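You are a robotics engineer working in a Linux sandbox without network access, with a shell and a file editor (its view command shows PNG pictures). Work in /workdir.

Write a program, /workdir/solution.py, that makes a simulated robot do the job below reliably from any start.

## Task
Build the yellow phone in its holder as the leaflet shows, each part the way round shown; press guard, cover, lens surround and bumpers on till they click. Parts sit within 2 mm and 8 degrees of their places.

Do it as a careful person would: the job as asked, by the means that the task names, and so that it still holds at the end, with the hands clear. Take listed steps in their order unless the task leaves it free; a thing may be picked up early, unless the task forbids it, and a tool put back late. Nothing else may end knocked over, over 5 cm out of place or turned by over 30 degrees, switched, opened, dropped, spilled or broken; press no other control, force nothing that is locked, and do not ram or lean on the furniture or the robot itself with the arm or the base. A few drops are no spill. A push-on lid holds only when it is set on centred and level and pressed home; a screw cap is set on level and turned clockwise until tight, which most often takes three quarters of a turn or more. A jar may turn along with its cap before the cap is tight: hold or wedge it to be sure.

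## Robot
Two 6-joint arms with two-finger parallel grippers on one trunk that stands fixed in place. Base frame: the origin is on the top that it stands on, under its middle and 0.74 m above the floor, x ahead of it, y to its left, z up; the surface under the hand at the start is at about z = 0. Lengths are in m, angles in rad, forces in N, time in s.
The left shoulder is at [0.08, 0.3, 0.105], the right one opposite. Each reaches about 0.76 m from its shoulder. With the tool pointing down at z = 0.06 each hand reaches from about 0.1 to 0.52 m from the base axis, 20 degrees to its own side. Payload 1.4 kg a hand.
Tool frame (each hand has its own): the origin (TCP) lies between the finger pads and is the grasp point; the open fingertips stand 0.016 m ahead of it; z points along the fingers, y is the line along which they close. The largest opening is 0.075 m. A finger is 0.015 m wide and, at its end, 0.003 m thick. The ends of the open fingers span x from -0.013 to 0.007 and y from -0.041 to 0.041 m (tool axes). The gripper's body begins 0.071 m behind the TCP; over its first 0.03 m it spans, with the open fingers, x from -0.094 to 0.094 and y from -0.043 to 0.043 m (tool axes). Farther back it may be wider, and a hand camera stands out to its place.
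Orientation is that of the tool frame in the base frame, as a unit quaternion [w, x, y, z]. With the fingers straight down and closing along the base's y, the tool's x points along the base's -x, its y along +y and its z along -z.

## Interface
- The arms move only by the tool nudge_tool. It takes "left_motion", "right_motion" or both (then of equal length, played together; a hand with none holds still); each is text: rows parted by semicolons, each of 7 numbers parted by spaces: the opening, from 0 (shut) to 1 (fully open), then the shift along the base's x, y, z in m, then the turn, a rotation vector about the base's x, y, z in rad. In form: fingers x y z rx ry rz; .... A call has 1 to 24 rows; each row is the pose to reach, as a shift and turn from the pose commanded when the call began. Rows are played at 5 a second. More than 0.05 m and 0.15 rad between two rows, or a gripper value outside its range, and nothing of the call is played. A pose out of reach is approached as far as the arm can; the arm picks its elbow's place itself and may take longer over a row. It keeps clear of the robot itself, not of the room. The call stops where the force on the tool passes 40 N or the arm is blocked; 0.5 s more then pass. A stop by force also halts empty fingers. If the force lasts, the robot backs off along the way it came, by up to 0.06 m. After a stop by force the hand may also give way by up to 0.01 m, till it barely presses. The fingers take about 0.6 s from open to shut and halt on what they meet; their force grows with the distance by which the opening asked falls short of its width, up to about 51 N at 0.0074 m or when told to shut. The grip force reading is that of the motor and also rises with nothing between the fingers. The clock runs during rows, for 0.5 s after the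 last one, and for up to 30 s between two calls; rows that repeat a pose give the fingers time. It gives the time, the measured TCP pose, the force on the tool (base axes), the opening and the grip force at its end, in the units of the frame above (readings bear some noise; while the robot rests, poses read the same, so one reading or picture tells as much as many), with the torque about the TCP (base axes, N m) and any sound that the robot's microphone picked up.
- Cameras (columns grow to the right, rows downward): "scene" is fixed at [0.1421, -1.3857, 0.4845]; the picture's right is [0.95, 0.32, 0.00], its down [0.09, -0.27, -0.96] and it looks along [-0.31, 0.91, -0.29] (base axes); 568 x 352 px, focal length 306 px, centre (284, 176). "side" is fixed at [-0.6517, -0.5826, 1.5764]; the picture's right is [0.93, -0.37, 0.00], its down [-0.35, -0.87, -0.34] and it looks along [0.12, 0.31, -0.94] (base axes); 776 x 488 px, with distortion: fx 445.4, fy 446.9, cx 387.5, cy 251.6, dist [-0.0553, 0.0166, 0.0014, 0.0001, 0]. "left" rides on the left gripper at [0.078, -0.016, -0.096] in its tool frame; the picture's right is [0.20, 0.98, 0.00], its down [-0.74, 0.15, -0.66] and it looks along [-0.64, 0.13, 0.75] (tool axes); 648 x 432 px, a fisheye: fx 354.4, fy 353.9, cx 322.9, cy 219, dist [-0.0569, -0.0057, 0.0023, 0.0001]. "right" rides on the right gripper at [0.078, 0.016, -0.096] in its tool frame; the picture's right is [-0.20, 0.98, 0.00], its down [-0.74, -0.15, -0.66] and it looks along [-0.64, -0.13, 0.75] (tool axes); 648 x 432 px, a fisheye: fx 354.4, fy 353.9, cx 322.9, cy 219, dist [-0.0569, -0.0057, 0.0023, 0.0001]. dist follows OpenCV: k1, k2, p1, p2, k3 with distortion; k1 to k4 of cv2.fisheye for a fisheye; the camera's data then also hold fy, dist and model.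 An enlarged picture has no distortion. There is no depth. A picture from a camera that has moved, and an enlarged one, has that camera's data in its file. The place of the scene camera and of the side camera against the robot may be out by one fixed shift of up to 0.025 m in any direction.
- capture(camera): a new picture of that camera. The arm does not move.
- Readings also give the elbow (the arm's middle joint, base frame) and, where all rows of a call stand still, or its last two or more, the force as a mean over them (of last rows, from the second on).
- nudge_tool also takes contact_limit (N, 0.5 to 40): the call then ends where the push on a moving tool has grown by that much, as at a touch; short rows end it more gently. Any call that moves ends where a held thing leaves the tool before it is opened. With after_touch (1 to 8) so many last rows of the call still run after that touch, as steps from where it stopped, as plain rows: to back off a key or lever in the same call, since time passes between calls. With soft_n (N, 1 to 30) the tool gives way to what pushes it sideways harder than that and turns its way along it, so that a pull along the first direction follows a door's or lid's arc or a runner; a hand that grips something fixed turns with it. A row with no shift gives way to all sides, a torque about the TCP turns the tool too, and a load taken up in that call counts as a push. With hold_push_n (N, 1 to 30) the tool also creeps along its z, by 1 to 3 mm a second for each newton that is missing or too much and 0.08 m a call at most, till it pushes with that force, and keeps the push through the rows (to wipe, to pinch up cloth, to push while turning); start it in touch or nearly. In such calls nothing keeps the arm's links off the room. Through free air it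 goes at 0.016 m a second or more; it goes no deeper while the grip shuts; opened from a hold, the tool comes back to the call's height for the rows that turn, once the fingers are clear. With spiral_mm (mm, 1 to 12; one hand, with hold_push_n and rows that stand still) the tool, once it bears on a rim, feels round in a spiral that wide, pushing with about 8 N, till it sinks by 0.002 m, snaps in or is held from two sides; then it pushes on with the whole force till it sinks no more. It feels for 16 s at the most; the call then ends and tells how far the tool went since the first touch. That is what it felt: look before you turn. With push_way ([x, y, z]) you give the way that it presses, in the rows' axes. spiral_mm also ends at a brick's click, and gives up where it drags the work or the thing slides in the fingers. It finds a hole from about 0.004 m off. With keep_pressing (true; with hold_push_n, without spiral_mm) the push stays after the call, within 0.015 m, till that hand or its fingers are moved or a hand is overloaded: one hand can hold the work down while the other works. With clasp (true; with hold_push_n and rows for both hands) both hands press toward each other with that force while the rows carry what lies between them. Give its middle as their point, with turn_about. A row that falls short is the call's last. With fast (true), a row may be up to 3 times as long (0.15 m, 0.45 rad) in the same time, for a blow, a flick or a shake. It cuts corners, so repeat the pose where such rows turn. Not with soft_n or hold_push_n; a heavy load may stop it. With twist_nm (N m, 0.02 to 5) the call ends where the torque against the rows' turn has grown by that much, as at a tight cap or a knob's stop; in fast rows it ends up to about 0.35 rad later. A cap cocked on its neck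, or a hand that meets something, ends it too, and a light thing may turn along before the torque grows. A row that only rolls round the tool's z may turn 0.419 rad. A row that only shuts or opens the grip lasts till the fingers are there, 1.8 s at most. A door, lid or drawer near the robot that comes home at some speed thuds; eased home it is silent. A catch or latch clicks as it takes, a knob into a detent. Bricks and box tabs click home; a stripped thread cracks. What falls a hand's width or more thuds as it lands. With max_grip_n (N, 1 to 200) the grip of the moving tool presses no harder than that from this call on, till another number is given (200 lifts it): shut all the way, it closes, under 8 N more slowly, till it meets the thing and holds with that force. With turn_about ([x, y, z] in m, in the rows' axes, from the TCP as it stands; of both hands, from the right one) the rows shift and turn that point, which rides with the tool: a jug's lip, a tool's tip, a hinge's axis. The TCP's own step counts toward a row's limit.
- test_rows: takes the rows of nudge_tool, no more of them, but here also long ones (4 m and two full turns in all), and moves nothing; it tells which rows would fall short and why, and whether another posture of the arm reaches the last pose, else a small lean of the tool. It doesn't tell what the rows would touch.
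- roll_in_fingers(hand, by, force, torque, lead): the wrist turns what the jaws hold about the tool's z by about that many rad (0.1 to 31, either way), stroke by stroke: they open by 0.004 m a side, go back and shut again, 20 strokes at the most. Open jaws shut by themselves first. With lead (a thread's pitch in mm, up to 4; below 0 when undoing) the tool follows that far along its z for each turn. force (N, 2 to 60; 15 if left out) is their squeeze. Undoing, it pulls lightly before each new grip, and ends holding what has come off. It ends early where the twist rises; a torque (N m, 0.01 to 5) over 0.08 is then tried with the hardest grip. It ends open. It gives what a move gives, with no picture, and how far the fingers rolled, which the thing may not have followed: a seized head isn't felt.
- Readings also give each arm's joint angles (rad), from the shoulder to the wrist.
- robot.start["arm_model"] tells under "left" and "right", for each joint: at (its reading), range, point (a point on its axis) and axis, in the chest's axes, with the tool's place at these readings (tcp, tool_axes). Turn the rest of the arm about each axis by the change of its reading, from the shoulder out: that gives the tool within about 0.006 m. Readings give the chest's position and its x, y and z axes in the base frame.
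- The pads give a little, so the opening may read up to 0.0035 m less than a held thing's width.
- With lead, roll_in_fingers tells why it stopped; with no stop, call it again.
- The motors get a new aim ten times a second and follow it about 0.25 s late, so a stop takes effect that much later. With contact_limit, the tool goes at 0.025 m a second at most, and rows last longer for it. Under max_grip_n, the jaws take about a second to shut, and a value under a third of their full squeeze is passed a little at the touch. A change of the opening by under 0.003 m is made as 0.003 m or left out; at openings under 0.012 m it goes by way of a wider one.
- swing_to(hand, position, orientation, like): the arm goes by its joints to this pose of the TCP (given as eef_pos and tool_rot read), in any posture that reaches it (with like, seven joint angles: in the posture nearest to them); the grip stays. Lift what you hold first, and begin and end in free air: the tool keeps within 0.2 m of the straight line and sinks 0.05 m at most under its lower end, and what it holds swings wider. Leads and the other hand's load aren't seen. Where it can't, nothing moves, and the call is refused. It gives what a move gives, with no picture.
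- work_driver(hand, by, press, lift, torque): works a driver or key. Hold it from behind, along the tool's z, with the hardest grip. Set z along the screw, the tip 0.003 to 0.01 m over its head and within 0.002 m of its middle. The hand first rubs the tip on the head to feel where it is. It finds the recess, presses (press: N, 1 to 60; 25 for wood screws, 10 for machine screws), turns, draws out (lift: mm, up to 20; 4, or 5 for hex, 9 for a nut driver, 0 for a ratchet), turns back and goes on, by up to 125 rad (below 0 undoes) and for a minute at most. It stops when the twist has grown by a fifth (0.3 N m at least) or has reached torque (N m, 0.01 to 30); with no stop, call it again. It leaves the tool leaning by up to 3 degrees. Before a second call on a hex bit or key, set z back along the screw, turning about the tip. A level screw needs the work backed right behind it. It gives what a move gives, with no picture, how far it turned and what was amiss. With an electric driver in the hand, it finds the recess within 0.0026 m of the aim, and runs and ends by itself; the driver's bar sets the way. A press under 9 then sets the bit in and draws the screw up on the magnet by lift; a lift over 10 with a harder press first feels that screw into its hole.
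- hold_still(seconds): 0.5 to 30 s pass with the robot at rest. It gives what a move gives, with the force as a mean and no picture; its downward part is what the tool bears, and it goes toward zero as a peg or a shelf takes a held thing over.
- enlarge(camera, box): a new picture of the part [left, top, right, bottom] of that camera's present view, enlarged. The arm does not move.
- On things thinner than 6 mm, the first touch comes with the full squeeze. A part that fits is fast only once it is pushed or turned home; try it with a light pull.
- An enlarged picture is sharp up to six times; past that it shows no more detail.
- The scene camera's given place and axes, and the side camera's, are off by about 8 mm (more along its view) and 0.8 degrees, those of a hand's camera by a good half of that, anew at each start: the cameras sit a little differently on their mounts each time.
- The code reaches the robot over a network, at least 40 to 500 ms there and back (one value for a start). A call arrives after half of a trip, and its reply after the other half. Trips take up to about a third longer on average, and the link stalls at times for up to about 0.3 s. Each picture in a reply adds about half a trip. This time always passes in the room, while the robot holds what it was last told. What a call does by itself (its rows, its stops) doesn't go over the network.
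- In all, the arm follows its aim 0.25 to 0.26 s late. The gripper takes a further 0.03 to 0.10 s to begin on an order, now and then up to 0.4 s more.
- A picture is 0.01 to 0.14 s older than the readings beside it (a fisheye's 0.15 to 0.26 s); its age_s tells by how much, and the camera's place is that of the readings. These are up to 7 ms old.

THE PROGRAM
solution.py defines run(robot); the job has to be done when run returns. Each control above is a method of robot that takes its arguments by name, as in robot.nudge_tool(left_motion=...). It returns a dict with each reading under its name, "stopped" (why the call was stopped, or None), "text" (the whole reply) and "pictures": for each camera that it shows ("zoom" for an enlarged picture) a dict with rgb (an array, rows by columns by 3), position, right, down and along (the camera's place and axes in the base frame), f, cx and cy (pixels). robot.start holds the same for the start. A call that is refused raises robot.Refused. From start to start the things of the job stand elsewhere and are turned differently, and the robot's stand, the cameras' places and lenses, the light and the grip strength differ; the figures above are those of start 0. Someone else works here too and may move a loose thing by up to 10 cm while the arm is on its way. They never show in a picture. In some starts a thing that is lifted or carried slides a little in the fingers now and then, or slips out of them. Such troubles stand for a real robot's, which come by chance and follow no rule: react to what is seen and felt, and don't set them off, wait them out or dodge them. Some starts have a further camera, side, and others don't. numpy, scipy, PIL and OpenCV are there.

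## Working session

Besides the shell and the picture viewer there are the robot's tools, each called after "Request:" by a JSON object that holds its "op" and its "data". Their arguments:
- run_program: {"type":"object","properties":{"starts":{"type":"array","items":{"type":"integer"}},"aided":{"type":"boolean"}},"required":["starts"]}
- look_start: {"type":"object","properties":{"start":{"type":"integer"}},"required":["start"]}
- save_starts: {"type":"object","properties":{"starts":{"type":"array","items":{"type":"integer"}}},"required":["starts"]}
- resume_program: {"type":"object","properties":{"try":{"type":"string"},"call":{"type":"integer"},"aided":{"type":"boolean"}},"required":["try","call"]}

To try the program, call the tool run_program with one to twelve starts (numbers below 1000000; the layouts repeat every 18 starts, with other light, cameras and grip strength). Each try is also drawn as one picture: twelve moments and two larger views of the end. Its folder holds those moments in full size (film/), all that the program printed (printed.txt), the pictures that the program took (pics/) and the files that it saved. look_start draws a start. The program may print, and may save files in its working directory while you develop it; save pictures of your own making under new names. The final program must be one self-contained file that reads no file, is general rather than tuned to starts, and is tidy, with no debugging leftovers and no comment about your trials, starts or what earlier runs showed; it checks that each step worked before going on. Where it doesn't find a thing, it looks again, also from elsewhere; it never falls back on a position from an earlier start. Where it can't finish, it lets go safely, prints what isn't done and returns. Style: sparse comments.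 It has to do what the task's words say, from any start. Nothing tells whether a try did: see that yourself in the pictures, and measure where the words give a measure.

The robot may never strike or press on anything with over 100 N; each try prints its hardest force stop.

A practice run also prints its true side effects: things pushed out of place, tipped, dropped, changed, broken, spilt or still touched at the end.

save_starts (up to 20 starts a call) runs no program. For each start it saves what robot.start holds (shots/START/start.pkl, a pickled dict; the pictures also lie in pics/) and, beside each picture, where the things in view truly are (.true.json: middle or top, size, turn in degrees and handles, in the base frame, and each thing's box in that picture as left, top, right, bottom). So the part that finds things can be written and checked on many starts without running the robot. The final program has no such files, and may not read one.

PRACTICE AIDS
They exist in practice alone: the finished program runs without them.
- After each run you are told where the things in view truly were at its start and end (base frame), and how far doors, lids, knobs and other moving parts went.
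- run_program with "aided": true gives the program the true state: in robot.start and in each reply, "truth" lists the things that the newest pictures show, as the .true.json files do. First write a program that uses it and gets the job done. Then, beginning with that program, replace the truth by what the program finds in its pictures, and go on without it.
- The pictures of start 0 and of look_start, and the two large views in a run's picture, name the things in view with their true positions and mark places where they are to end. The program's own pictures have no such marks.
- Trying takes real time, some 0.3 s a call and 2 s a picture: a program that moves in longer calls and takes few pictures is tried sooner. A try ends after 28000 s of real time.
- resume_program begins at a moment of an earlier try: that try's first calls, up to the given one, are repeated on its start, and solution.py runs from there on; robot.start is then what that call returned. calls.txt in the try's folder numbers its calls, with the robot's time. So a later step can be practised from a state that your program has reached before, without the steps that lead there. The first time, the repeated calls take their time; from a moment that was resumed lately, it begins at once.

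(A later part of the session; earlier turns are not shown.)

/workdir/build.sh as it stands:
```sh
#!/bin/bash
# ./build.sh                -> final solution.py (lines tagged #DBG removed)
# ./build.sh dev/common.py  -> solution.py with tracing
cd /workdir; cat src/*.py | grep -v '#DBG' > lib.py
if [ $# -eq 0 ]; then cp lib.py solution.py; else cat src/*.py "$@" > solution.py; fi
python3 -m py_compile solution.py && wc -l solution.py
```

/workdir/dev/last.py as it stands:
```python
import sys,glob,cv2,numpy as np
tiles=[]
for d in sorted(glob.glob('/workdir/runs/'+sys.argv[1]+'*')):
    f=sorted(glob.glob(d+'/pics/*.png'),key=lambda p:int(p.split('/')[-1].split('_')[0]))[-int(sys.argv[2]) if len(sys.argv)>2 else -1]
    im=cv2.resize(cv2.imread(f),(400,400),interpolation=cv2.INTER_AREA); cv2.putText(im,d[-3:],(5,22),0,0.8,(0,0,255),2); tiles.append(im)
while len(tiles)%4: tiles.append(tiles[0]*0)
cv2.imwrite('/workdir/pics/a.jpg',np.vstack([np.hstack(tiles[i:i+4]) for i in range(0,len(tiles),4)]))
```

```bash
cd /workdir && ./build.sh && wc -l solution.py && grep -c DBG solution.py; python3 -c "import ast;ast.parse(open('solution.py').read())"; md5sum solution.py; diff -rq src /tmp/src_0710
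```

```text
2361 solution.py
2361 solution.py
0
d5a8b79686a5d1579e7fb81a214e801a  solution.py
```

Request:
{"op": "run_program", "data": {"starts": [236,237,238,239,240,241,242,243,244,245,246,247]}}

```text
start 236: the program ran to its end; ended at 2912 s after 1332 calls; force stops 0; side effects: none; picture: runs/045_start236/film.png
truly, at the start (base frame, m): large camera module middle [0.538, 0.107, 0.013], turned -72.0 degrees; blue camera module middle [0.442, 0.282, 0.004], turned -109.0 degrees; selfie camera module middle [0.417, 0.133, 0.012], turned -47.0 degrees; black loudspeaker middle [0.365, -0.125, 0.013], turned -90.0 degrees; green port board middle [0.365, -0.18, 0.018], turned -90.0 degrees; green logic board middle [0.45, 0.125, 0.018], turned -90.0 degrees; orange-banded battery middle [0.445, -0.144, 0.013], turned 111.0 degrees; white board guard middle [0.45, 0.195, 0.018], turned -90.0 degrees; ribbed back cover middle [0.48, -0.01, 0.019], turned -90.0 degrees; silver lens surround middle [0.465, -0.225, 0.018], turned -90.0 degrees; orange corner bumper middle [0.329, 0.14, 0.012], turned 42.0 degrees; orange corner bumper middle [0.252, -0.298, 0.003], turned 143.0 degrees; orange corner bumper middle [0.288, -0.143, 0.012], turned 71.0 degrees; yellow polishing cloth middle [0.458, -0.439, 0.016], its own corners [[0.453, -0.442, 0.001], [0.412, -0.531, 0.002], [0.473, -0.547, 0.009], [0.538, -0.322, 0.003]], 36% lying open; purple screen cloth middle [0.467, 0.458, 0.014], its own corners [[0.36, 0.502, 0.009], [0.376, 0.479, 0.001], [0.546, 0.434, 0.001], [0.541, 0.54, 0.001]], 36% lying open; grey work board middle [0.42, -0.275, -0.156], turned -90.0 degrees
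truly, at the end (base frame, m): large camera module middle [0.378, 0.047, 0.017], turned 179.0 degrees; selfie camera module middle [0.393, 0.046, 0.016], turned 0.0 degrees; red earpiece middle [0.348, 0.047, 0.016], turned -90.0 degrees; vibration motor middle [0.35, -0.064, 0.016], turned -90.0 degrees; black loudspeaker middle [0.388, -0.064, 0.017], turned -90.0 degrees; green port board middle [0.369, -0.064, 0.015], turned -90.0 degrees; green logic board middle [0.371, 0.024, 0.015], turned -91.0 degrees; orange-banded battery middle [0.37, -0.02, 0.017], turned -90.0 degrees; white board guard middle [0.37, 0.024, 0.019], turned -90.0 degrees; ribbed back cover middle [0.37, -0.01, 0.024], turned -91.0 degrees; silver lens surround middle [0.371, 0.047, 0.027], turned -91.0 degrees; orange corner bumper middle [0.394, 0.05, 0.028], turned 91.0 degrees; orange corner bumper middle [0.393, -0.07, 0.028], turned 13.0 degrees; orange corner bumper middle [0.346, -0.07, 0.028], turned -72.0 degrees; orange corner bumper middle [0.347, 0.05, 0.028], turned -91.0 degrees; yellow polishing cloth middle [0.458, -0.439, 0.016], its own corners [[0.453, -0.442, 0.001], [0.412, -0.531, 0.002], [0.473, -0.547, 0.009], [0.538, -0.322, 0.003]], 36% lying open
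battery: the battery is not as it was
battery: the fingers did not get hold of the battery

start 237: the program ran to its end; ended at 3006 s after 1252 calls; force stops 0; side effects: none; picture: runs/045_start237/film.png
truly, at the start (base frame, m): large camera module middle [0.36, 0.065, 0.013], turned -90.0 degrees; blue camera module middle [0.464, 0.228, 0.004], turned 72.0 degrees; selfie camera module middle [0.505, 0.081, 0.012], turned 88.0 degrees; red earpiece middle [0.298, 0.016, 0.012], turned -80.0 degrees; vibration motor middle [0.335, 0.04, 0.012], turned 90.0 degrees; black loudspeaker middle [0.525, -0.153, 0.013], turned -158.0 degrees; green port board middle [0.365, -0.23, 0.018], turned -90.0 degrees; green logic board middle [0.45, 0.075, 0.018], turned -90.0 degrees; orange-banded battery middle [0.465, -0.2, 0.013], turned -90.0 degrees; white board guard middle [0.45, 0.145, 0.018], turned -90.0 degrees; ribbed back cover middle [0.48, -0.06, 0.019], turned -90.0 degrees; silver lens surround middle [0.465, -0.275, 0.018], turned -90.0 degrees; orange corner bumper middle [0.331, -0.227, 0.012], turned 164.0 degrees; orange corner bumper middle [0.268, -0.319, 0.003], turned 122.0 degrees; orange corner bumper middle [0.306, -0.36, 0.003], turned 13.0 degrees; purple screen cloth middle [0.467, 0.408, 0.014], its own corners [[0.36, 0.452, 0.009], [0.376, 0.429, 0.001], [0.546, 0.384, 0.001], [0.541, 0.49, 0.001]], 36% lying open
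truly, at the end (base frame, m): large camera module middle [0.378, -0.003, 0.017], turned 180.0 degrees; selfie camera module middle [0.393, -0.003, 0.016], turned 89.0 degrees; red earpiece middle [0.348, -0.003, 0.016], turned -91.0 degrees; vibration motor middle [0.35, -0.113, 0.016], turned 89.0 degrees; black loudspeaker middle [0.388, -0.114, 0.017], turned -90.0 degrees; green port board middle [0.37, -0.113, 0.015], turned -91.0 degrees; green logic board middle [0.37, -0.026, 0.015], turned -91.0 degrees; orange-banded battery middle [0.369, -0.07, 0.017], turned -91.0 degrees; white board guard middle [0.37, -0.026, 0.019], turned -89.0 degrees; ribbed back cover middle [0.37, -0.06, 0.024], turned -90.0 degrees; silver lens surround middle [0.37, -0.003, 0.027], turned -90.0 degrees; orange corner bumper middle [0.394, 0.0, 0.028], turned -95.0 degrees; orange corner bumper middle [0.393, -0.12, 0.028], turned -47.0 degrees; orange corner bumper middle [0.346, -0.12, 0.028], turned 53.0 degrees; yellow polishing cloth middle [0.458, -0.489, 0.016], its own corners [[0.453, -0.492, 0.001], [0.412, -0.581, 0.002], [0.473, -0.597, 0.009], [0.538, -0.372, 0.003]], 36% lying open; purple screen cloth middle [0.467, 0.408, 0.014], its own corners [[0.36, 0.452, 0.009], [0.376, 0.429, 0.001], [0.546, 0.384, 0.001], [0.541, 0.49, 0.001]], 36% lying open
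earpiece: the earpiece is not where it seemed to be
battery: the fingers did not get hold of the battery

start 238: the program ran to its end; ended at 2361 s after 1043 calls; force stops 0; side effects: none; picture: runs/045_start238/film.png
truly, at the start (base frame, m): large camera module middle [0.449, 0.305, 0.004], turned -44.0 degrees; blue camera module middle [0.404, 0.347, 0.004], turned -132.0 degrees; selfie camera module middle [0.503, 0.114, 0.003], turned -163.0 degrees; red earpiece middle [0.275, 0.21, 0.012], turned -16.0 degrees; black loudspeaker middle [0.302, -0.083, 0.013], turned 175.0 degrees; green port board middle [0.315, -0.13, 0.018], turned -90.0 degrees; green logic board middle [0.4, 0.175, 0.018], turned -90.0 degrees; orange-banded battery middle [0.469, -0.08, 0.013], turned 163.0 degrees; white board guard middle [0.4, 0.245, 0.018], turned -90.0 degrees; ribbed back cover middle [0.43, 0.04, 0.019], turned -90.0 degrees; silver lens surround middle [0.415, -0.175, 0.018], turned -90.0 degrees; yellow polishing cloth middle [0.408, -0.389, 0.016], its own corners [[0.403, -0.392, 0.001], [0.362, -0.481, 0.002], [0.423, -0.497, 0.009], [0.488, -0.272, 0.003]], 36% lying open; purple screen cloth middle [0.417, 0.508, 0.014], its own corners [[0.31, 0.552, 0.009], [0.326, 0.529, 0.001], [0.496, 0.484, 0.001], [0.491, 0.59, 0.001]], 36% lying open; yellow phone frame middle [0.32, 0.04, 0.016], turned -90.0 degrees; blue work board middle [0.33, 0.04, 0.009], turned -90.0 degrees; grey work board middle [0.37, -0.225, -0.156], turned -90.0 degrees
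truly, at the end (base frame, m): selfie camera module middle [0.343, 0.097, 0.016], turned 179.0 degrees; red earpiece middle [0.298, 0.098, 0.016], turned 90.0 degrees; vibration motor middle [0.301, -0.013, 0.016], turned 90.0 degrees; black loudspeaker middle [0.339, -0.013, 0.017], turned -90.0 degrees; green port board middle [0.32, -0.013, 0.015], turned -90.0 degrees; green logic board middle [0.32, 0.075, 0.015], turned -90.0 degrees; orange-banded battery middle [0.32, 0.03, 0.017], turned -90.0 degrees; white board guard middle [0.32, 0.075, 0.019], turned -90.0 degrees; ribbed back cover middle [0.32, 0.04, 0.024], turned -90.0 degrees; orange corner bumper middle [0.297, 0.1, 0.028], turned 32.0 degrees; orange corner bumper middle [0.343, -0.02, 0.028], turned -56.0 degrees; orange corner bumper middle [0.296, -0.02, 0.028], turned 89.0 degrees; orange corner bumper middle [0.344, 0.1, 0.028], turned 124.0 degrees; yellow polishing cloth middle [0.408, -0.389, 0.016], its own corners [[0.403, -0.392, 0.001], [0.362, -0.481, 0.002], [0.423, -0.497, 0.009], [0.488, -0.272, 0.003]], 36% lying open; purple screen cloth middle [0.417, 0.508, 0.014], its own corners [[0.31, 0.552, 0.009], [0.326, 0.529, 0.001], [0.496, 0.484, 0.001], [0.491, 0.59, 0.001]], 36% lying open; blue pressure bar middle [0.305, -0.423, -0.151], turned -90.0 degrees

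start 239: the program ran to its end; ended at 2358 s after 1117 calls; force stops 0; side effects: none; picture: runs/045_start239/film.png
truly, at the start (base frame, m): large camera module middle [0.426, 0.083, 0.013], turned -142.0 degrees; blue camera module middle [0.488, 0.162, 0.013], turned 93.0 degrees; selfie camera module middle [0.441, 0.234, 0.012], turned 107.0 degrees; vibration motor middle [0.291, 0.087, 0.012], turned -156.0 degrees; black loudspeaker middle [0.526, -0.193, 0.013], turned -130.0 degrees; green port board middle [0.365, -0.18, 0.018], turned -90.0 degrees; green logic board middle [0.45, 0.125, 0.018], turned -90.0 degrees; orange-banded battery middle [0.416, -0.165, 0.013], turned -84.0 degrees; white board guard middle [0.45, 0.195, 0.018], turned -90.0 degrees; ribbed back cover middle [0.48, -0.01, 0.019], turned -90.0 degrees; silver lens surround middle [0.465, -0.225, 0.018], turned -90.0 degrees; orange corner bumper middle [0.321, 0.14, 0.012], turned -48.0 degrees; orange corner bumper middle [0.277, -0.274, 0.003], turned -162.0 degrees; orange corner bumper middle [0.307, -0.144, 0.012], turned 16.0 degrees; yellow polishing cloth middle [0.458, -0.439, 0.016], its own corners [[0.453, -0.442, 0.001], [0.412, -0.531, 0.002], [0.473, -0.547, 0.009], [0.538, -0.322, 0.003]], 36% lying open; purple screen cloth middle [0.467, 0.458, 0.014], its own corners [[0.36, 0.502, 0.009], [0.376, 0.479, 0.001], [0.546, 0.434, 0.001], [0.541, 0.54, 0.001]], 36% lying open
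truly, at the end (base frame, m): large camera module middle [0.377, 0.047, 0.017], turned 90.0 degrees; red earpiece middle [0.348, 0.047, 0.016], turned -89.0 degrees; vibration motor middle [0.351, -0.064, 0.016], turned -89.0 degrees; black loudspeaker middle [0.389, -0.064, 0.017], turned -90.0 degrees; green port board middle [0.37, -0.064, 0.015], turned -90.0 degrees; green logic board middle [0.37, 0.024, 0.015], turned -90.0 degrees; orange-banded battery middle [0.37, -0.021, 0.017], turned -90.0 degrees; white board guard middle [0.37, 0.025, 0.019], turned -89.0 degrees; ribbed back cover middle [0.37, -0.01, 0.024], turned -90.0 degrees; silver lens surround middle [0.37, 0.047, 0.027], turned -90.0 degrees; orange corner bumper middle [0.394, 0.05, 0.028], turned -4.0 degrees; orange corner bumper middle [0.347, -0.07, 0.028], turned -43.0 degrees; orange corner bumper middle [0.346, 0.05, 0.028], turned 118.0 degrees; orange corner bumper middle [0.394, -0.07, 0.028], turned 49.0 degrees; yellow polishing cloth middle [0.458, -0.439, 0.016], its own corners [[0.453, -0.442, 0.001], [0.412, -0.531, 0.002], [0.473, -0.547, 0.009], [0.538, -0.322, 0.003]], 36% lying open; purple screen cloth middle [0.467, 0.458, 0.014], its own corners [[0.36, 0.502, 0.009], [0.376, 0.479, 0.001], [0.546, 0.434, 0.001], [0.541, 0.54, 0.001]], 36% lying open

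start 240: the program ran to its end; ended at 2590 s after 1206 calls; force stops 0; side effects: none; picture: runs/045_start240/film.png
truly, at the start (base frame, m): large camera module middle [0.569, 0.222, 0.004], turned 28.0 degrees; blue camera module middle [0.42, 0.248, 0.006], turned -152.0 degrees; selfie camera module middle [0.404, 0.085, 0.012], turned -110.0 degrees; black loudspeaker middle [0.527, -0.118, 0.013], turned 109.0 degrees; green port board middle [0.365, -0.18, 0.018], turned -90.0 degrees; green logic board middle [0.45, 0.125, 0.018], turned -90.0 degrees; orange-banded battery middle [0.436, -0.157, 0.013], turned 29.0 degrees; white board guard middle [0.45, 0.195, 0.018], turned -90.0 degrees; ribbed back cover middle [0.48, -0.01, 0.019], turned -90.0 degrees; silver lens surround middle [0.465, -0.225, 0.018], turned -90.0 degrees; orange corner bumper middle [0.25, -0.25, 0.012], turned 106.0 degrees; yellow polishing cloth middle [0.458, -0.439, 0.016], its own corners [[0.453, -0.442, 0.001], [0.412, -0.531, 0.002], [0.473, -0.547, 0.009], [0.538, -0.322, 0.003]], 36% lying open; purple screen cloth middle [0.467, 0.458, 0.014], its own corners [[0.36, 0.502, 0.009], [0.376, 0.479, 0.001], [0.546, 0.434, 0.001], [0.541, 0.54, 0.001]], 36% lying open; grey work board middle [0.42, -0.275, -0.156], turned -90.0 degrees; yellow phone frame middle [0.37, -0.01, 0.016], turned -90.0 degrees; blue work board middle [0.38, -0.01, 0.009], turned -90.0 degrees
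truly, at the end (base frame, m): selfie camera module middle [0.393, 0.047, 0.016], turned 0.0 degrees; red earpiece middle [0.349, 0.048, 0.016], turned 90.0 degrees; black loudspeaker middle [0.389, -0.063, 0.017], turned 90.0 degrees; green port board middle [0.37, -0.063, 0.015], turned -90.0 degrees; green logic board middle [0.371, 0.025, 0.015], turned -90.0 degrees; orange-banded battery middle [0.37, -0.02, 0.017], turned -90.0 degrees; white board guard middle [0.37, 0.025, 0.019], turned -90.0 degrees; ribbed back cover middle [0.37, -0.01, 0.024], turned -90.0 degrees; silver lens surround middle [0.371, 0.047, 0.027], turned -90.0 degrees; orange corner bumper middle [0.394, 0.05, 0.028], turned 63.0 degrees; orange corner bumper middle [0.394, -0.07, 0.028], turned -74.0 degrees; orange corner bumper middle [0.347, -0.07, 0.028], turned 63.0 degrees; yellow polishing cloth middle [0.458, -0.439, 0.016], its own corners [[0.453, -0.442, 0.001], [0.412, -0.531, 0.002], [0.473, -0.547, 0.009], [0.538, -0.322, 0.003]], 36% lying open; purple screen cloth middle [0.467, 0.458, 0.014], its own corners [[0.36, 0.502, 0.009], [0.376, 0.479, 0.001], [0.546, 0.434, 0.001], [0.541, 0.54, 0.001]], 36% lying open; grey work board middle [0.42, -0.275, -0.156], turned -90.0 degrees

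start 241: the program ran to its end; ended at 2646 s after 1144 calls; force stops 0; side effects: none; picture: runs/045_start241/film.png
truly, at the start (base frame, m): large camera module middle [0.457, 0.186, 0.013], turned 172.0 degrees; selfie camera module middle [0.434, 0.091, 0.012], turned -7.0 degrees; vibration motor middle [0.291, 0.072, 0.012], turned -98.0 degrees; black loudspeaker middle [0.411, -0.102, 0.013], turned 129.0 degrees; green port board middle [0.365, -0.08, 0.018], turned -90.0 degrees; green logic board middle [0.45, 0.225, 0.018], turned -90.0 degrees; orange-banded battery middle [0.465, -0.05, 0.013], turned -90.0 degrees; white board guard middle [0.45, 0.295, 0.018], turned -90.0 degrees; ribbed back cover middle [0.48, 0.09, 0.019], turned -90.0 degrees; silver lens surround middle [0.465, -0.125, 0.018], turned -90.0 degrees; orange corner bumper middle [0.327, -0.071, 0.012], turned 14.0 degrees; orange corner bumper middle [0.311, -0.113, 0.012], turned -95.0 degrees; orange corner bumper middle [0.312, -0.24, 0.003], turned -75.0 degrees; yellow polishing cloth middle [0.458, -0.339, 0.016], its own corners [[0.453, -0.342, 0.001], [0.412, -0.431, 0.002], [0.473, -0.447, 0.009], [0.538, -0.222, 0.003]], 36% lying open; yellow phone frame middle [0.37, 0.09, 0.016], turned -90.0 degrees; blue work board middle [0.38, 0.09, 0.009], turned -90.0 degrees
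truly, at the end (base frame, m): large camera module middle [0.378, 0.148, 0.017], turned -180.0 degrees; blue camera module middle [0.362, 0.147, 0.017], turned -1.0 degrees; selfie camera module middle [0.392, 0.147, 0.016], turned -90.0 degrees; red earpiece middle [0.348, 0.148, 0.016], turned 90.0 degrees; vibration motor middle [0.352, 0.037, 0.016], turned -89.0 degrees; black loudspeaker middle [0.389, 0.037, 0.017], turned -90.0 degrees; green port board middle [0.371, 0.037, 0.015], turned -90.0 degrees; green logic board middle [0.371, 0.125, 0.015], turned -90.0 degrees; orange-banded battery middle [0.371, 0.08, 0.017], turned -90.0 degrees; white board guard middle [0.37, 0.125, 0.019], turned -89.0 degrees; ribbed back cover middle [0.37, 0.09, 0.024], turned -90.0 degrees; silver lens surround middle [0.37, 0.147, 0.027], turned -90.0 degrees; orange corner bumper middle [0.394, 0.15, 0.028], turned -56.0 degrees; orange corner bumper middle [0.394, 0.03, 0.028], turned -105.0 degrees; orange corner bumper middle [0.347, 0.15, 0.028], turned -117.0 degrees; orange corner bumper middle [0.347, 0.03, 0.028], turned -72.0 degrees

start 242: the program ran to its end; ended at 2272 s after 1064 calls; force stops 0; side effects: none; picture: runs/045_start242/film.png
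truly, at the start (base frame, m): blue camera module middle [0.506, 0.265, 0.004], turned -30.0 degrees; selfie camera module middle [0.425, 0.324, 0.012], turned -121.0 degrees; black loudspeaker middle [0.315, -0.025, 0.013], turned -90.0 degrees; green port board middle [0.315, -0.08, 0.018], turned -90.0 degrees; green logic board middle [0.4, 0.225, 0.018], turned -90.0 degrees; orange-banded battery middle [0.375, -0.034, 0.013], turned 10.0 degrees; white board guard middle [0.4, 0.295, 0.018], turned -90.0 degrees; ribbed back cover middle [0.43, 0.09, 0.019], turned -90.0 degrees; silver lens surround middle [0.415, -0.125, 0.018], turned -90.0 degrees; yellow polishing cloth middle [0.408, -0.339, 0.016], its own corners [[0.403, -0.342, 0.001], [0.362, -0.431, 0.002], [0.423, -0.447, 0.009], [0.488, -0.222, 0.003]], 36% lying open; yellow phone frame middle [0.32, 0.09, 0.016], turned -90.0 degrees; blue work board middle [0.33, 0.09, 0.009], turned -90.0 degrees; purple screen cloth middle [0.417, 0.558, 0.014], its own corners [[0.31, 0.602, 0.009], [0.326, 0.579, 0.001], [0.496, 0.534, 0.001], [0.491, 0.64, 0.001]], 36% lying open; phone building leaflet middle [0.625, 0.09, 0.133], turned -90.0 degrees; blue pressure bar middle [0.435, -0.428, -0.151], turned -90.0 degrees; grey work board middle [0.37, -0.175, -0.156], turned -90.0 degrees
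truly, at the end (base frame, m): large camera module middle [0.328, 0.147, 0.017], turned 89.0 degrees; blue camera module middle [0.312, 0.147, 0.017], turned 179.0 degrees; red earpiece middle [0.299, 0.148, 0.016], turned 89.0 degrees; vibration motor middle [0.3, 0.037, 0.016], turned 89.0 degrees; black loudspeaker middle [0.338, 0.037, 0.017], turned -91.0 degrees; green port board middle [0.319, 0.037, 0.015], turned -91.0 degrees; green logic board middle [0.32, 0.125, 0.015], turned -91.0 degrees; orange-banded battery middle [0.32, 0.08, 0.017], turned -91.0 degrees; white board guard middle [0.32, 0.124, 0.019], turned -91.0 degrees; ribbed back cover middle [0.32, 0.09, 0.024], turned -91.0 degrees; orange corner bumper middle [0.344, 0.15, 0.028], turned -92.0 degrees; orange corner bumper middle [0.296, 0.03, 0.028], turned 100.0 degrees; orange corner bumper middle [0.343, 0.03, 0.028], turned 94.0 degrees; yellow polishing cloth middle [0.408, -0.339, 0.016], its own corners [[0.403, -0.342, 0.001], [0.362, -0.431, 0.002], [0.423, -0.447, 0.009], [0.488, -0.222, 0.003]], 36% lying open; purple screen cloth middle [0.417, 0.558, 0.014], its own corners [[0.31, 0.602, 0.009], [0.326, 0.579, 0.001], [0.496, 0.534, 0.001], [0.491, 0.64, 0.001]], 36% lying open; blue pressure bar middle [0.305, -0.428, -0.151], turned -90.0 degrees
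cover: the fingers did not get hold of the cover

start 243: the program ran to its end; ended at 2377 s after 1237 calls; force stops 0; side effects: none; picture: runs/045_start243/film.png
truly, at the start (base frame, m): large camera module middle [0.391, 0.186, 0.013], turned -47.0 degrees; blue camera module middle [0.38, 0.234, 0.004], turned -143.0 degrees; red earpiece middle [0.282, 0.119, 0.012], turned -119.0 degrees; black loudspeaker middle [0.356, -0.163, 0.013], turned 37.0 degrees; green port board middle [0.365, -0.23, 0.018], turned -90.0 degrees; green logic board middle [0.45, 0.075, 0.018], turned -90.0 degrees; orange-banded battery middle [0.489, -0.201, 0.013], turned -131.0 degrees; white board guard middle [0.45, 0.145, 0.018], turned -90.0 degrees; ribbed back cover middle [0.48, -0.06, 0.019], turned -90.0 degrees; silver lens surround middle [0.465, -0.275, 0.018], turned -90.0 degrees; orange corner bumper middle [0.27, -0.349, 0.003], turned 11.0 degrees; orange corner bumper middle [0.263, -0.304, 0.012], turned -22.0 degrees; purple screen cloth middle [0.467, 0.408, 0.014], its own corners [[0.36, 0.452, 0.009], [0.376, 0.429, 0.001], [0.546, 0.384, 0.001], [0.541, 0.49, 0.001]], 36% lying open; yellow polishing cloth middle [0.458, -0.489, 0.016], its own corners [[0.453, -0.492, 0.001], [0.412, -0.581, 0.002], [0.473, -0.597, 0.009], [0.538, -0.372, 0.003]], 36% lying open; yellow phone frame middle [0.37, -0.06, 0.016], turned -90.0 degrees; blue work board middle [0.38, -0.06, 0.009], turned -90.0 degrees
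truly, at the end (base frame, m): red earpiece middle [0.348, -0.002, 0.016], turned 92.0 degrees; vibration motor middle [0.351, -0.113, 0.016], turned -90.0 degrees; black loudspeaker middle [0.39, -0.113, 0.017], turned 90.0 degrees; green port board middle [0.371, -0.113, 0.015], turned -90.0 degrees; green logic board middle [0.371, -0.025, 0.015], turned -90.0 degrees; orange-banded battery middle [0.371, -0.07, 0.017], turned -90.0 degrees; white board guard middle [0.37, -0.025, 0.019], turned -89.0 degrees; ribbed back cover middle [0.37, -0.06, 0.024], turned -90.0 degrees; orange corner bumper middle [0.347, -0.12, 0.028], turned -64.0 degrees; orange corner bumper middle [0.394, -0.12, 0.028], turned 57.0 degrees; orange corner bumper middle [0.347, 0.0, 0.028], turned 70.0 degrees; yellow polishing cloth middle [0.458, -0.489, 0.016], its own corners [[0.453, -0.492, 0.001], [0.412, -0.581, 0.002], [0.473, -0.597, 0.009], [0.538, -0.372, 0.003]], 36% lying open; purple screen cloth middle [0.467, 0.408, 0.014], its own corners [[0.36, 0.452, 0.009], [0.376, 0.429, 0.001], [0.546, 0.384, 0.001], [0.541, 0.49, 0.001]], 36% lying open; blue pressure bar middle [0.355, -0.523, -0.151], turned -90.0 degrees; grey work board middle [0.42, -0.325, -0.156], turned -90.0 degrees; yellow phone frame middle [0.37, -0.06, 0.016], turned -90.0 degrees
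bumper: the right hand did not get to [-249. -257.   42.]
bumper: the right hand did not get to [-249. -258.   42.]
bumper: the right hand did not get to [-249. -257.   42.]
bumper: the right hand did not get to [-248. -259.   42.]
bumper: the right hand did not get to [-217. -228.   42.]
bumper: the right hand did not get to [-216. -228.   42.]

start 244: the program ran to its end; ended at 2800 s after 1276 calls; force stops 0; side effects: none; picture: runs/045_start244/film.png
truly, at the start (base frame, m): large camera module middle [0.279, 0.188, 0.013], turned -92.0 degrees; blue camera module middle [0.433, -0.064, 0.013], turned 161.0 degrees; selfie camera module middle [0.392, 0.094, 0.012], turned 5.0 degrees; black loudspeaker middle [0.434, -0.261, 0.013], turned -75.0 degrees; green port board middle [0.265, -0.23, 0.018], turned -90.0 degrees; green logic board middle [0.35, 0.075, 0.018], turned -90.0 degrees; orange-banded battery middle [0.425, -0.182, 0.013], turned -101.0 degrees; white board guard middle [0.35, 0.145, 0.018], turned -90.0 degrees; ribbed back cover middle [0.38, -0.06, 0.019], turned -90.0 degrees; silver lens surround middle [0.365, -0.275, 0.018], turned -90.0 degrees; purple screen cloth middle [0.367, 0.408, 0.014], its own corners [[0.26, 0.452, 0.009], [0.276, 0.429, 0.001], [0.446, 0.384, 0.001], [0.441, 0.49, 0.001]], 36% lying open; yellow polishing cloth middle [0.358, -0.489, 0.016], its own corners [[0.353, -0.492, 0.001], [0.312, -0.581, 0.002], [0.373, -0.597, 0.009], [0.438, -0.372, 0.003]], 36% lying open; blue work board middle [0.28, -0.06, 0.009], turned -90.0 degrees; yellow phone frame middle [0.27, -0.06, 0.016], turned -90.0 degrees; phone building leaflet middle [0.575, -0.06, 0.133], turned -90.0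 degrees
truly, at the end (base frame, m): blue camera module middle [0.261, -0.003, 0.017], turned -180.0 degrees; selfie camera module middle [0.292, -0.003, 0.016], turned 90.0 degrees; red earpiece middle [0.247, -0.003, 0.016], turned -89.0 degrees; vibration motor middle [0.251, -0.114, 0.016], turned 91.0 degrees; black loudspeaker middle [0.289, -0.114, 0.017], turned 90.0 degrees; green logic board middle [0.27, -0.026, 0.015], turned -90.0 degrees; orange-banded battery middle [0.27, -0.071, 0.017], turned -90.0 degrees; white board guard middle [0.27, -0.026, 0.019], turned -90.0 degrees; ribbed back cover middle [0.27, -0.06, 0.024], turned -90.0 degrees; silver lens surround middle [0.27, -0.003, 0.027], turned -90.0 degrees; orange corner bumper middle [0.293, 0.0, 0.028], turned 128.0 degrees; orange corner bumper middle [0.246, -0.12, 0.028], turned 175.0 degrees; orange corner bumper middle [0.246, 0.0, 0.028], turned 80.0 degrees; orange corner bumper middle [0.294, -0.12, 0.028], turned 102.0 degrees; purple screen cloth middle [0.367, 0.408, 0.014], its own corners [[0.26, 0.452, 0.009], [0.276, 0.429, 0.001], [0.446, 0.384, 0.001], [0.441, 0.49, 0.001]], 36% lying open; yellow polishing cloth middle [0.358, -0.489, 0.016], its own corners [[0.353, -0.492, 0.001], [0.312, -0.581, 0.002], [0.373, -0.597, 0.009], [0.438, -0.372, 0.003]], 36% lying open
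bumper: the right hand did not get to [-130. -213.   42.]
bumper: the right hand did not get to [-130. -211.   29.]
bumper: the right hand did not get to [-129. -216.   42.]
bumper: the right hand did not get to [-128. -211.   30.]
bumper: the right hand did not get to [-126. -213.   42.]
bumper: the right hand did not get to [-123. -179.   10.]

start 245: the program ran to its end; ended at 2160 s after 943 calls; force stops 0; side effects: none; picture: runs/045_start245/film.png
truly, at the start (base frame, m): large camera module middle [0.539, 0.048, 0.013], turned -12.0 degrees; blue camera module middle [0.556, -0.053, 0.004], turned 133.0 degrees; selfie camera module middle [0.412, 0.156, 0.012], turned -41.0 degrees; red earpiece middle [0.328, -0.119, 0.012], turned -56.0 degrees; vibration motor middle [0.282, -0.108, 0.012], turned -8.0 degrees; black loudspeaker middle [0.418, -0.197, 0.013], turned -43.0 degrees; green port board middle [0.365, -0.18, 0.018], turned -90.0 degrees; green logic board middle [0.45, 0.125, 0.018], turned -90.0 degrees; orange-banded battery middle [0.51, -0.127, 0.013], turned -109.0 degrees; white board guard middle [0.45, 0.195, 0.018], turned -90.0 degrees; ribbed back cover middle [0.48, -0.01, 0.019], turned -90.0 degrees; silver lens surround middle [0.465, -0.225, 0.018], turned -90.0 degrees; orange corner bumper middle [0.319, -0.234, 0.012], turned 68.0 degrees; orange corner bumper middle [0.267, -0.285, 0.003], turned 130.0 degrees; orange corner bumper middle [0.25, -0.147, 0.012], turned -20.0 degrees; yellow polishing cloth middle [0.458, -0.439, 0.016], its own corners [[0.453, -0.442, 0.001], [0.412, -0.531, 0.002], [0.473, -0.547, 0.009], [0.538, -0.322, 0.003]], 36% lying open
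truly, at the end (base frame, m): large camera module middle [0.377, 0.048, 0.017], turned -90.0 degrees; blue camera module middle [0.362, 0.047, 0.017], turned -180.0 degrees; selfie camera module middle [0.394, 0.048, 0.018], turned -149.0 degrees; red earpiece middle [0.347, 0.048, 0.016], turned -90.0 degrees; vibration motor middle [0.282, -0.108, 0.012], turned -8.0 degrees; black loudspeaker middle [0.418, -0.197, 0.013], turned -43.0 degrees; green port board middle [0.365, -0.18, 0.018], turned -90.0 degrees; green logic board middle [0.37, 0.024, 0.015], turned -90.0 degrees; orange-banded battery middle [0.51, -0.127, 0.013], turned -109.0 degrees; white board guard middle [0.45, 0.195, 0.018], turned -90.0 degrees; ribbed back cover middle [0.48, -0.01, 0.019], turned -91.0 degrees; silver lens surround middle [0.465, -0.225, 0.018], turned -90.0 degrees; orange corner bumper middle [0.206, 0.086, 0.003], turned -63.0 degrees; orange corner bumper middle [0.319, -0.234, 0.012], turned 68.0 degrees; orange corner bumper middle [0.267, -0.285, 0.003], turned 130.0 degrees; orange corner bumper middle [0.25, -0.147, 0.012], turned -20.0 degrees
earpiece: it slipped out of the fingers
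selfie camera: it slipped out of the fingers
selfie camera: it slipped out of the fingers
selfie camera: the selfie camera is not as it was
selfie camera: the selfie camera is not as it was
Gave up: the selfie camera is not in its place. Not built in: selfie camera, port board, loudspeaker, vibration motor, guard, battery, cover, lens surround, bumper, bumper, bumper, bumper

start 246: the program ran to its end; ended at 2423 s after 1206 calls; force stops 0; side effects: none; picture: runs/045_start246/film.png
truly, at the start (base frame, m): large camera module middle [0.427, 0.011, 0.013], turned -23.0 degrees; blue camera module middle [0.539, 0.167, 0.013], turned -46.0 degrees; selfie camera module middle [0.405, 0.148, 0.012], turned 37.0 degrees; vibration motor middle [0.259, 0.174, 0.012], turned 176.0 degrees; black loudspeaker middle [0.439, -0.111, 0.013], turned 33.0 degrees; green port board middle [0.365, -0.13, 0.018], turned -90.0 degrees; green logic board middle [0.45, 0.175, 0.018], turned -90.0 degrees; orange-banded battery middle [0.517, -0.112, 0.013], turned 78.0 degrees; white board guard middle [0.45, 0.245, 0.018], turned -90.0 degrees; ribbed back cover middle [0.48, 0.04, 0.019], turned -90.0 degrees; silver lens surround middle [0.465, -0.175, 0.018], turned -90.0 degrees; orange corner bumper middle [0.269, 0.225, 0.012], turned -16.0 degrees; orange corner bumper middle [0.275, -0.238, 0.005], turned -5.0 degrees; yellow polishing cloth middle [0.458, -0.389, 0.016], its own corners [[0.453, -0.392, 0.001], [0.412, -0.481, 0.002], [0.473, -0.497, 0.009], [0.538, -0.272, 0.003]], 36% lying open; purple screen cloth middle [0.467, 0.508, 0.014], its own corners [[0.36, 0.552, 0.009], [0.376, 0.529, 0.001], [0.546, 0.484, 0.001],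 [0.541, 0.59, 0.001]], 36% lying open; yellow phone frame middle [0.37, 0.04, 0.016], turned -90.0 degrees
truly, at the end (base frame, m): large camera module middle [0.378, 0.097, 0.017], turned -91.0 degrees; blue camera module middle [0.362, 0.097, 0.017], turned -1.0 degrees; selfie camera module middle [0.393, 0.097, 0.016], turned -1.0 degrees; red earpiece middle [0.348, 0.098, 0.016], turned -90.0 degrees; vibration motor middle [0.35, -0.013, 0.016], turned 89.0 degrees; black loudspeaker middle [0.388, -0.013, 0.017], turned 89.0 degrees; green port board middle [0.369, -0.013, 0.015], turned -90.0 degrees; green logic board middle [0.371, 0.075, 0.015], turned -91.0 degrees; orange-banded battery middle [0.369, 0.03, 0.017], turned -91.0 degrees; white board guard middle [0.37, 0.075, 0.019], turned -91.0 degrees; ribbed back cover middle [0.37, 0.04, 0.024], turned -90.0 degrees; silver lens surround middle [0.37, 0.097, 0.027], turned -90.0 degrees; orange corner bumper middle [0.394, 0.1, 0.028], turned 141.0 degrees; orange corner bumper middle [0.393, -0.02, 0.028], turned 179.0 degrees; orange corner bumper middle [0.346, -0.02, 0.028], turned -94.0 degrees; yellow polishing cloth middle [0.458, -0.389, 0.016], its own corners [[0.453, -0.392, 0.001], [0.412, -0.481, 0.002], [0.473, -0.497, 0.009], [0.538, -0.272, 0.003]], 36% lying open

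start 247: the program ran to its end; ended at 2678 s after 1217 calls; force stops 0; side effects: none; picture: runs/045_start247/film.png
truly, at the start (base frame, m): large camera module middle [0.533, 0.196, 0.013], turned 60.0 degrees; blue camera module middle [0.434, 0.253, 0.004], turned -37.0 degrees; selfie camera module middle [0.443, 0.043, 0.012], turned 94.0 degrees; vibration motor middle [0.285, -0.079, 0.012], turned 41.0 degrees; black loudspeaker middle [0.404, -0.178, 0.013], turned -65.0 degrees; green port board middle [0.365, -0.18, 0.018], turned -90.0 degrees; green logic board middle [0.45, 0.125, 0.018], turned -90.0 degrees; orange-banded battery middle [0.465, -0.15, 0.013], turned -90.0 degrees; white board guard middle [0.45, 0.195, 0.018], turned -90.0 degrees; ribbed back cover middle [0.48, -0.01, 0.019], turned -90.0 degrees; silver lens surround middle [0.465, -0.225, 0.018], turned -90.0 degrees; orange corner bumper middle [0.275, -0.123, 0.012], turned -176.0 degrees; orange corner bumper middle [0.318, -0.205, 0.012], turned -32.0 degrees; orange corner bumper middle [0.271, -0.248, 0.012], turned 92.0 degrees; yellow polishing cloth middle [0.458, -0.439, 0.016], its own corners [[0.453, -0.442, 0.001], [0.412, -0.531, 0.002], [0.473, -0.547, 0.009], [0.538, -0.322, 0.003]], 36% lying open; purple screen cloth middle [0.467, 0.458, 0.014], its own corners [[0.36, 0.502, 0.009], [0.376, 0.479, 0.001], [0.546, 0.434, 0.001], [0.541, 0.54, 0.001]], 36% lying open
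truly, at the end (base frame, m): selfie camera module middle [0.393, 0.047, 0.016], turned 90.0 degrees; red earpiece middle [0.348, 0.047, 0.016], turned 90.0 degrees; vibration motor middle [0.352, -0.063, 0.016], turned 90.0 degrees; black loudspeaker middle [0.389, -0.063, 0.017], turned 90.0 degrees; green port board middle [0.371, -0.064, 0.015], turned -90.0 degrees; green logic board middle [0.371, 0.025, 0.015], turned -90.0 degrees; orange-banded battery middle [0.371, -0.02, 0.017], turned -90.0 degrees; white board guard middle [0.37, 0.025, 0.019], turned -90.0 degrees; ribbed back cover middle [0.37, -0.01, 0.024], turned -90.0 degrees; orange corner bumper middle [0.394, 0.05, 0.028], turned 3.0 degrees; orange corner bumper middle [0.347, 0.05, 0.028], turned 65.0 degrees; orange corner bumper middle [0.347, -0.07, 0.028], turned 105.0 degrees; orange corner bumper middle [0.394, -0.07, 0.028], turned -41.0 degrees; yellow polishing cloth middle [0.458, -0.439, 0.016], its own corners [[0.453, -0.442, 0.001], [0.412, -0.531, 0.002], [0.473, -0.547, 0.009], [0.538, -0.322, 0.003]], 36% lying open; purple screen cloth middle [0.467, 0.458, 0.014], its own corners [[0.36, 0.502, 0.009], [0.376, 0.479, 0.001], [0.546, 0.434, 0.001], [0.541, 0.54, 0.001]], 36% lying open; blue pressure bar middle [0.355, -0.528, -0.151], turned -90.0 degrees
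bumper: the bumper is not as it was
```

```bash
cd /workdir && cp solution.py /tmp/solution_045.py && python3 dev/last.py 045 2 && ls runs/045_start245 | head && ls runs/045_start245/pics | tail -40 && tail -60 runs/045_start245/calls.txt | cut -c1-200
```

```text
calls.txt
film
film.png
pics
printed.txt
solution.py
834_zoom.json
834_zoom.png
845_zoom.json
845_zoom.png
850_zoom.json
850_zoom.png
859_zoom.json
859_zoom.png
864_zoom.json
864_zoom.png
877_zoom.json
877_zoom.png
882_zoom.json
882_zoom.png
894_zoom.json
894_zoom.png
899_zoom.json
899_zoom.png
913_zoom.json
913_zoom.png
918_zoom.json
918_zoom.png
930_zoom.json
930_zoom.png
935_zoom.json
935_zoom.png
947_zoom.json
947_zoom.png
952_zoom.json
952_zoom.png
963_zoom.json
963_zoom.png
968_zoom.json
968_zoom.png
981_zoom.json
981_zoom.png
986_zoom.json
986_zoom.png
995_zoom.json
995_zoom.png
884 2042.1 s nudge_tool
885 2043.2 s nudge_tool
886 2043.4 s enlarge
887 2047.7 s nudge_tool
888 2051.6 s nudge_tool
889 2055.6 s nudge_tool
890 2058.1 s nudge_tool
891 2059.4 s nudge_tool
892 2062.8 s nudge_tool
893 2063.8 s nudge_tool
894 2065.3 s nudge_tool
895 2067.6 s nudge_tool
896 2068.8 s nudge_tool
897 2069.0 s enlarge
898 2073.8 s nudge_tool
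899 2075.4 s test_rows
900 2078.6 s nudge_tool
901 2079.8 s nudge_tool
902 2080.0 s enlarge
903 2084.2 s nudge_tool
904 2086.8 s nudge_tool
905 2088.1 s nudge_tool
906 2091.5 s nudge_tool
907 2092.4 s nudge_tool
908 2093.8 s nudge_tool
909 2094.9 s nudge_tool
910 2095.8 s nudge_tool
911 2096.8 s nudge_tool
912 2099.2 s nudge_tool
913 2100.3 s nudge_tool
914 2100.5 s enlarge
915 2104.7 s nudge_tool
916 2106.4 s test_rows
917 2109.5 s nudge_tool
918 2110.6 s nudge_tool
919 2110.9 s enlarge
920 2115.1 s nudge_tool
921 2117.8 s nudge_tool
922 2119.1 s nudge_tool
923 2122.5 s nudge_tool
924 2123.4 s nudge_tool
925 2124.8 s nudge_tool
926 2127.1 s nudge_tool
927 2128.3 s nudge_tool
928 2128.5 s enlarge
929 2133.4 s nudge_tool
930 2135.2 s test_rows
931 2138.3 s nudge_tool
932 2139.5 s nudge_tool
933 2139.7 s enlarge
934 2143.9 s nudge_tool
935 2146.5 s nudge_tool
936 2147.8 s nudge_tool
937 2151.2 s nudge_tool
938 2152.1 s nudge_tool
939 2153.7 s nudge_tool
940 2154.8 s nudge_tool
941 2155.7 s nudge_tool
942 2156.9 s nudge_tool
943 2160.2 s nudge_tool
```

View /workdir/pics/a.jpg

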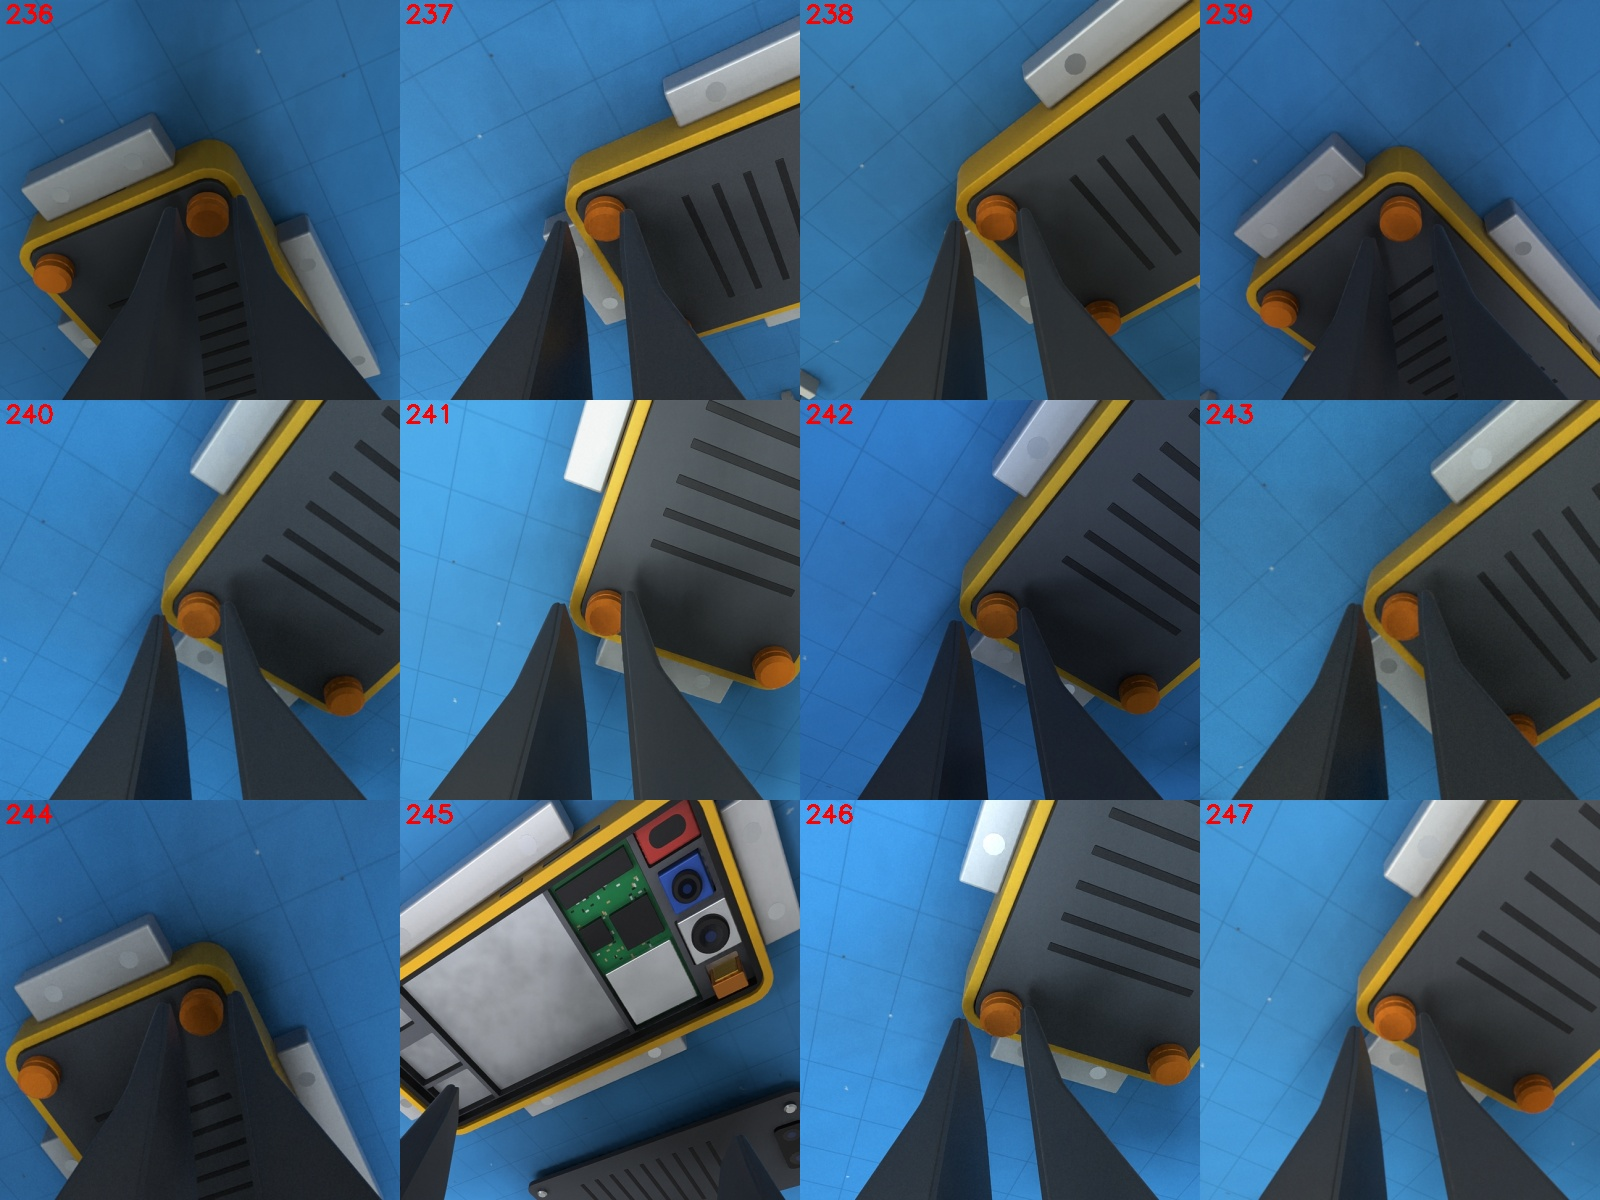

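```bash
cd /workdir && cat > dev/m245.py <<'E'
import glob,cv2,numpy as np,os,sys
d=sys.argv[1]; a=int(sys.argv[2]); b=int(sys.argv[3])
fs=sorted(glob.glob(d+'/pics/*_zoom.png'),key=lambda f:int(os.path.basename(f).split('_')[0]))
fs=[f for f in fs if a<=int(os.path.basename(f).split('_')[0])<=b]
print(len(fs))
ims=[]
for f in fs[:48]:
    im=cv2.resize(cv2.imread(f),(250,250)); cv2.putText(im,os.path.basename(f).split('_')[0],(3,18),0,.6,(0,0,255),2); ims.append(im)
while len(ims)%8: ims.append(np.zeros((250,250,3),np.uint8))
cv2.imwrite('pics/b.jpg',np.vstack([np.hstack(ims[i:i+8]) for i in range(0,len(ims),8)]))
E
ls runs/045_start245/pics/*_zoom.png | xargs -n1 basename | cut -d_ -f1 | sort -n | tr '\n' ' '; ls runs/045_start238/film; python3 - <<'E'
import cv2,numpy as np,glob
for s in (238,):
    im=cv2.imread(f'runs/045_start{s}/film.png'); print(im.shape)
E
```

```text
003 018 035 039 042 046 049 053 057 060 064 068 071 075 079 083 086 091 095 098 102 105 109 112 116 119 123 126 130 134 138 142 149 153 160 168 174 180 184 188 194 199 204 209 216 223 229 235 238 241 248 256 261 268 274 278 283 290 297 304 308 312 317 320 327 333 338 345 350 355 361 367 373 378 384 387 392 399 404 408 413 417 426 430 435 442 449 452 457 464 469 477 480 481 486 492 498 502 507 512 520 526 540 543 547 551 558 563 567 572 575 580 586 590 597 609 613 617 621 624 631 641 646 650 654 661 666 675 678 682 686 699 702 705 709 722 725 728 733 736 739 742 748 751 754 757 762 775 778 784 796 801 812 817 829 834 845 850 859 864 877 882 894 899 913 918 930 935 947 952 963 968 981 986 995 1000 00_0s.png
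01_53s.png
02_100s.png
03_223s.png
04_357s.png
05_548s.png
06_802s.png
07_994s.png
08_1228s.png
09_1594s.png
10_1967s.png
11_2361s.png
(1000, 1280, 3)
```

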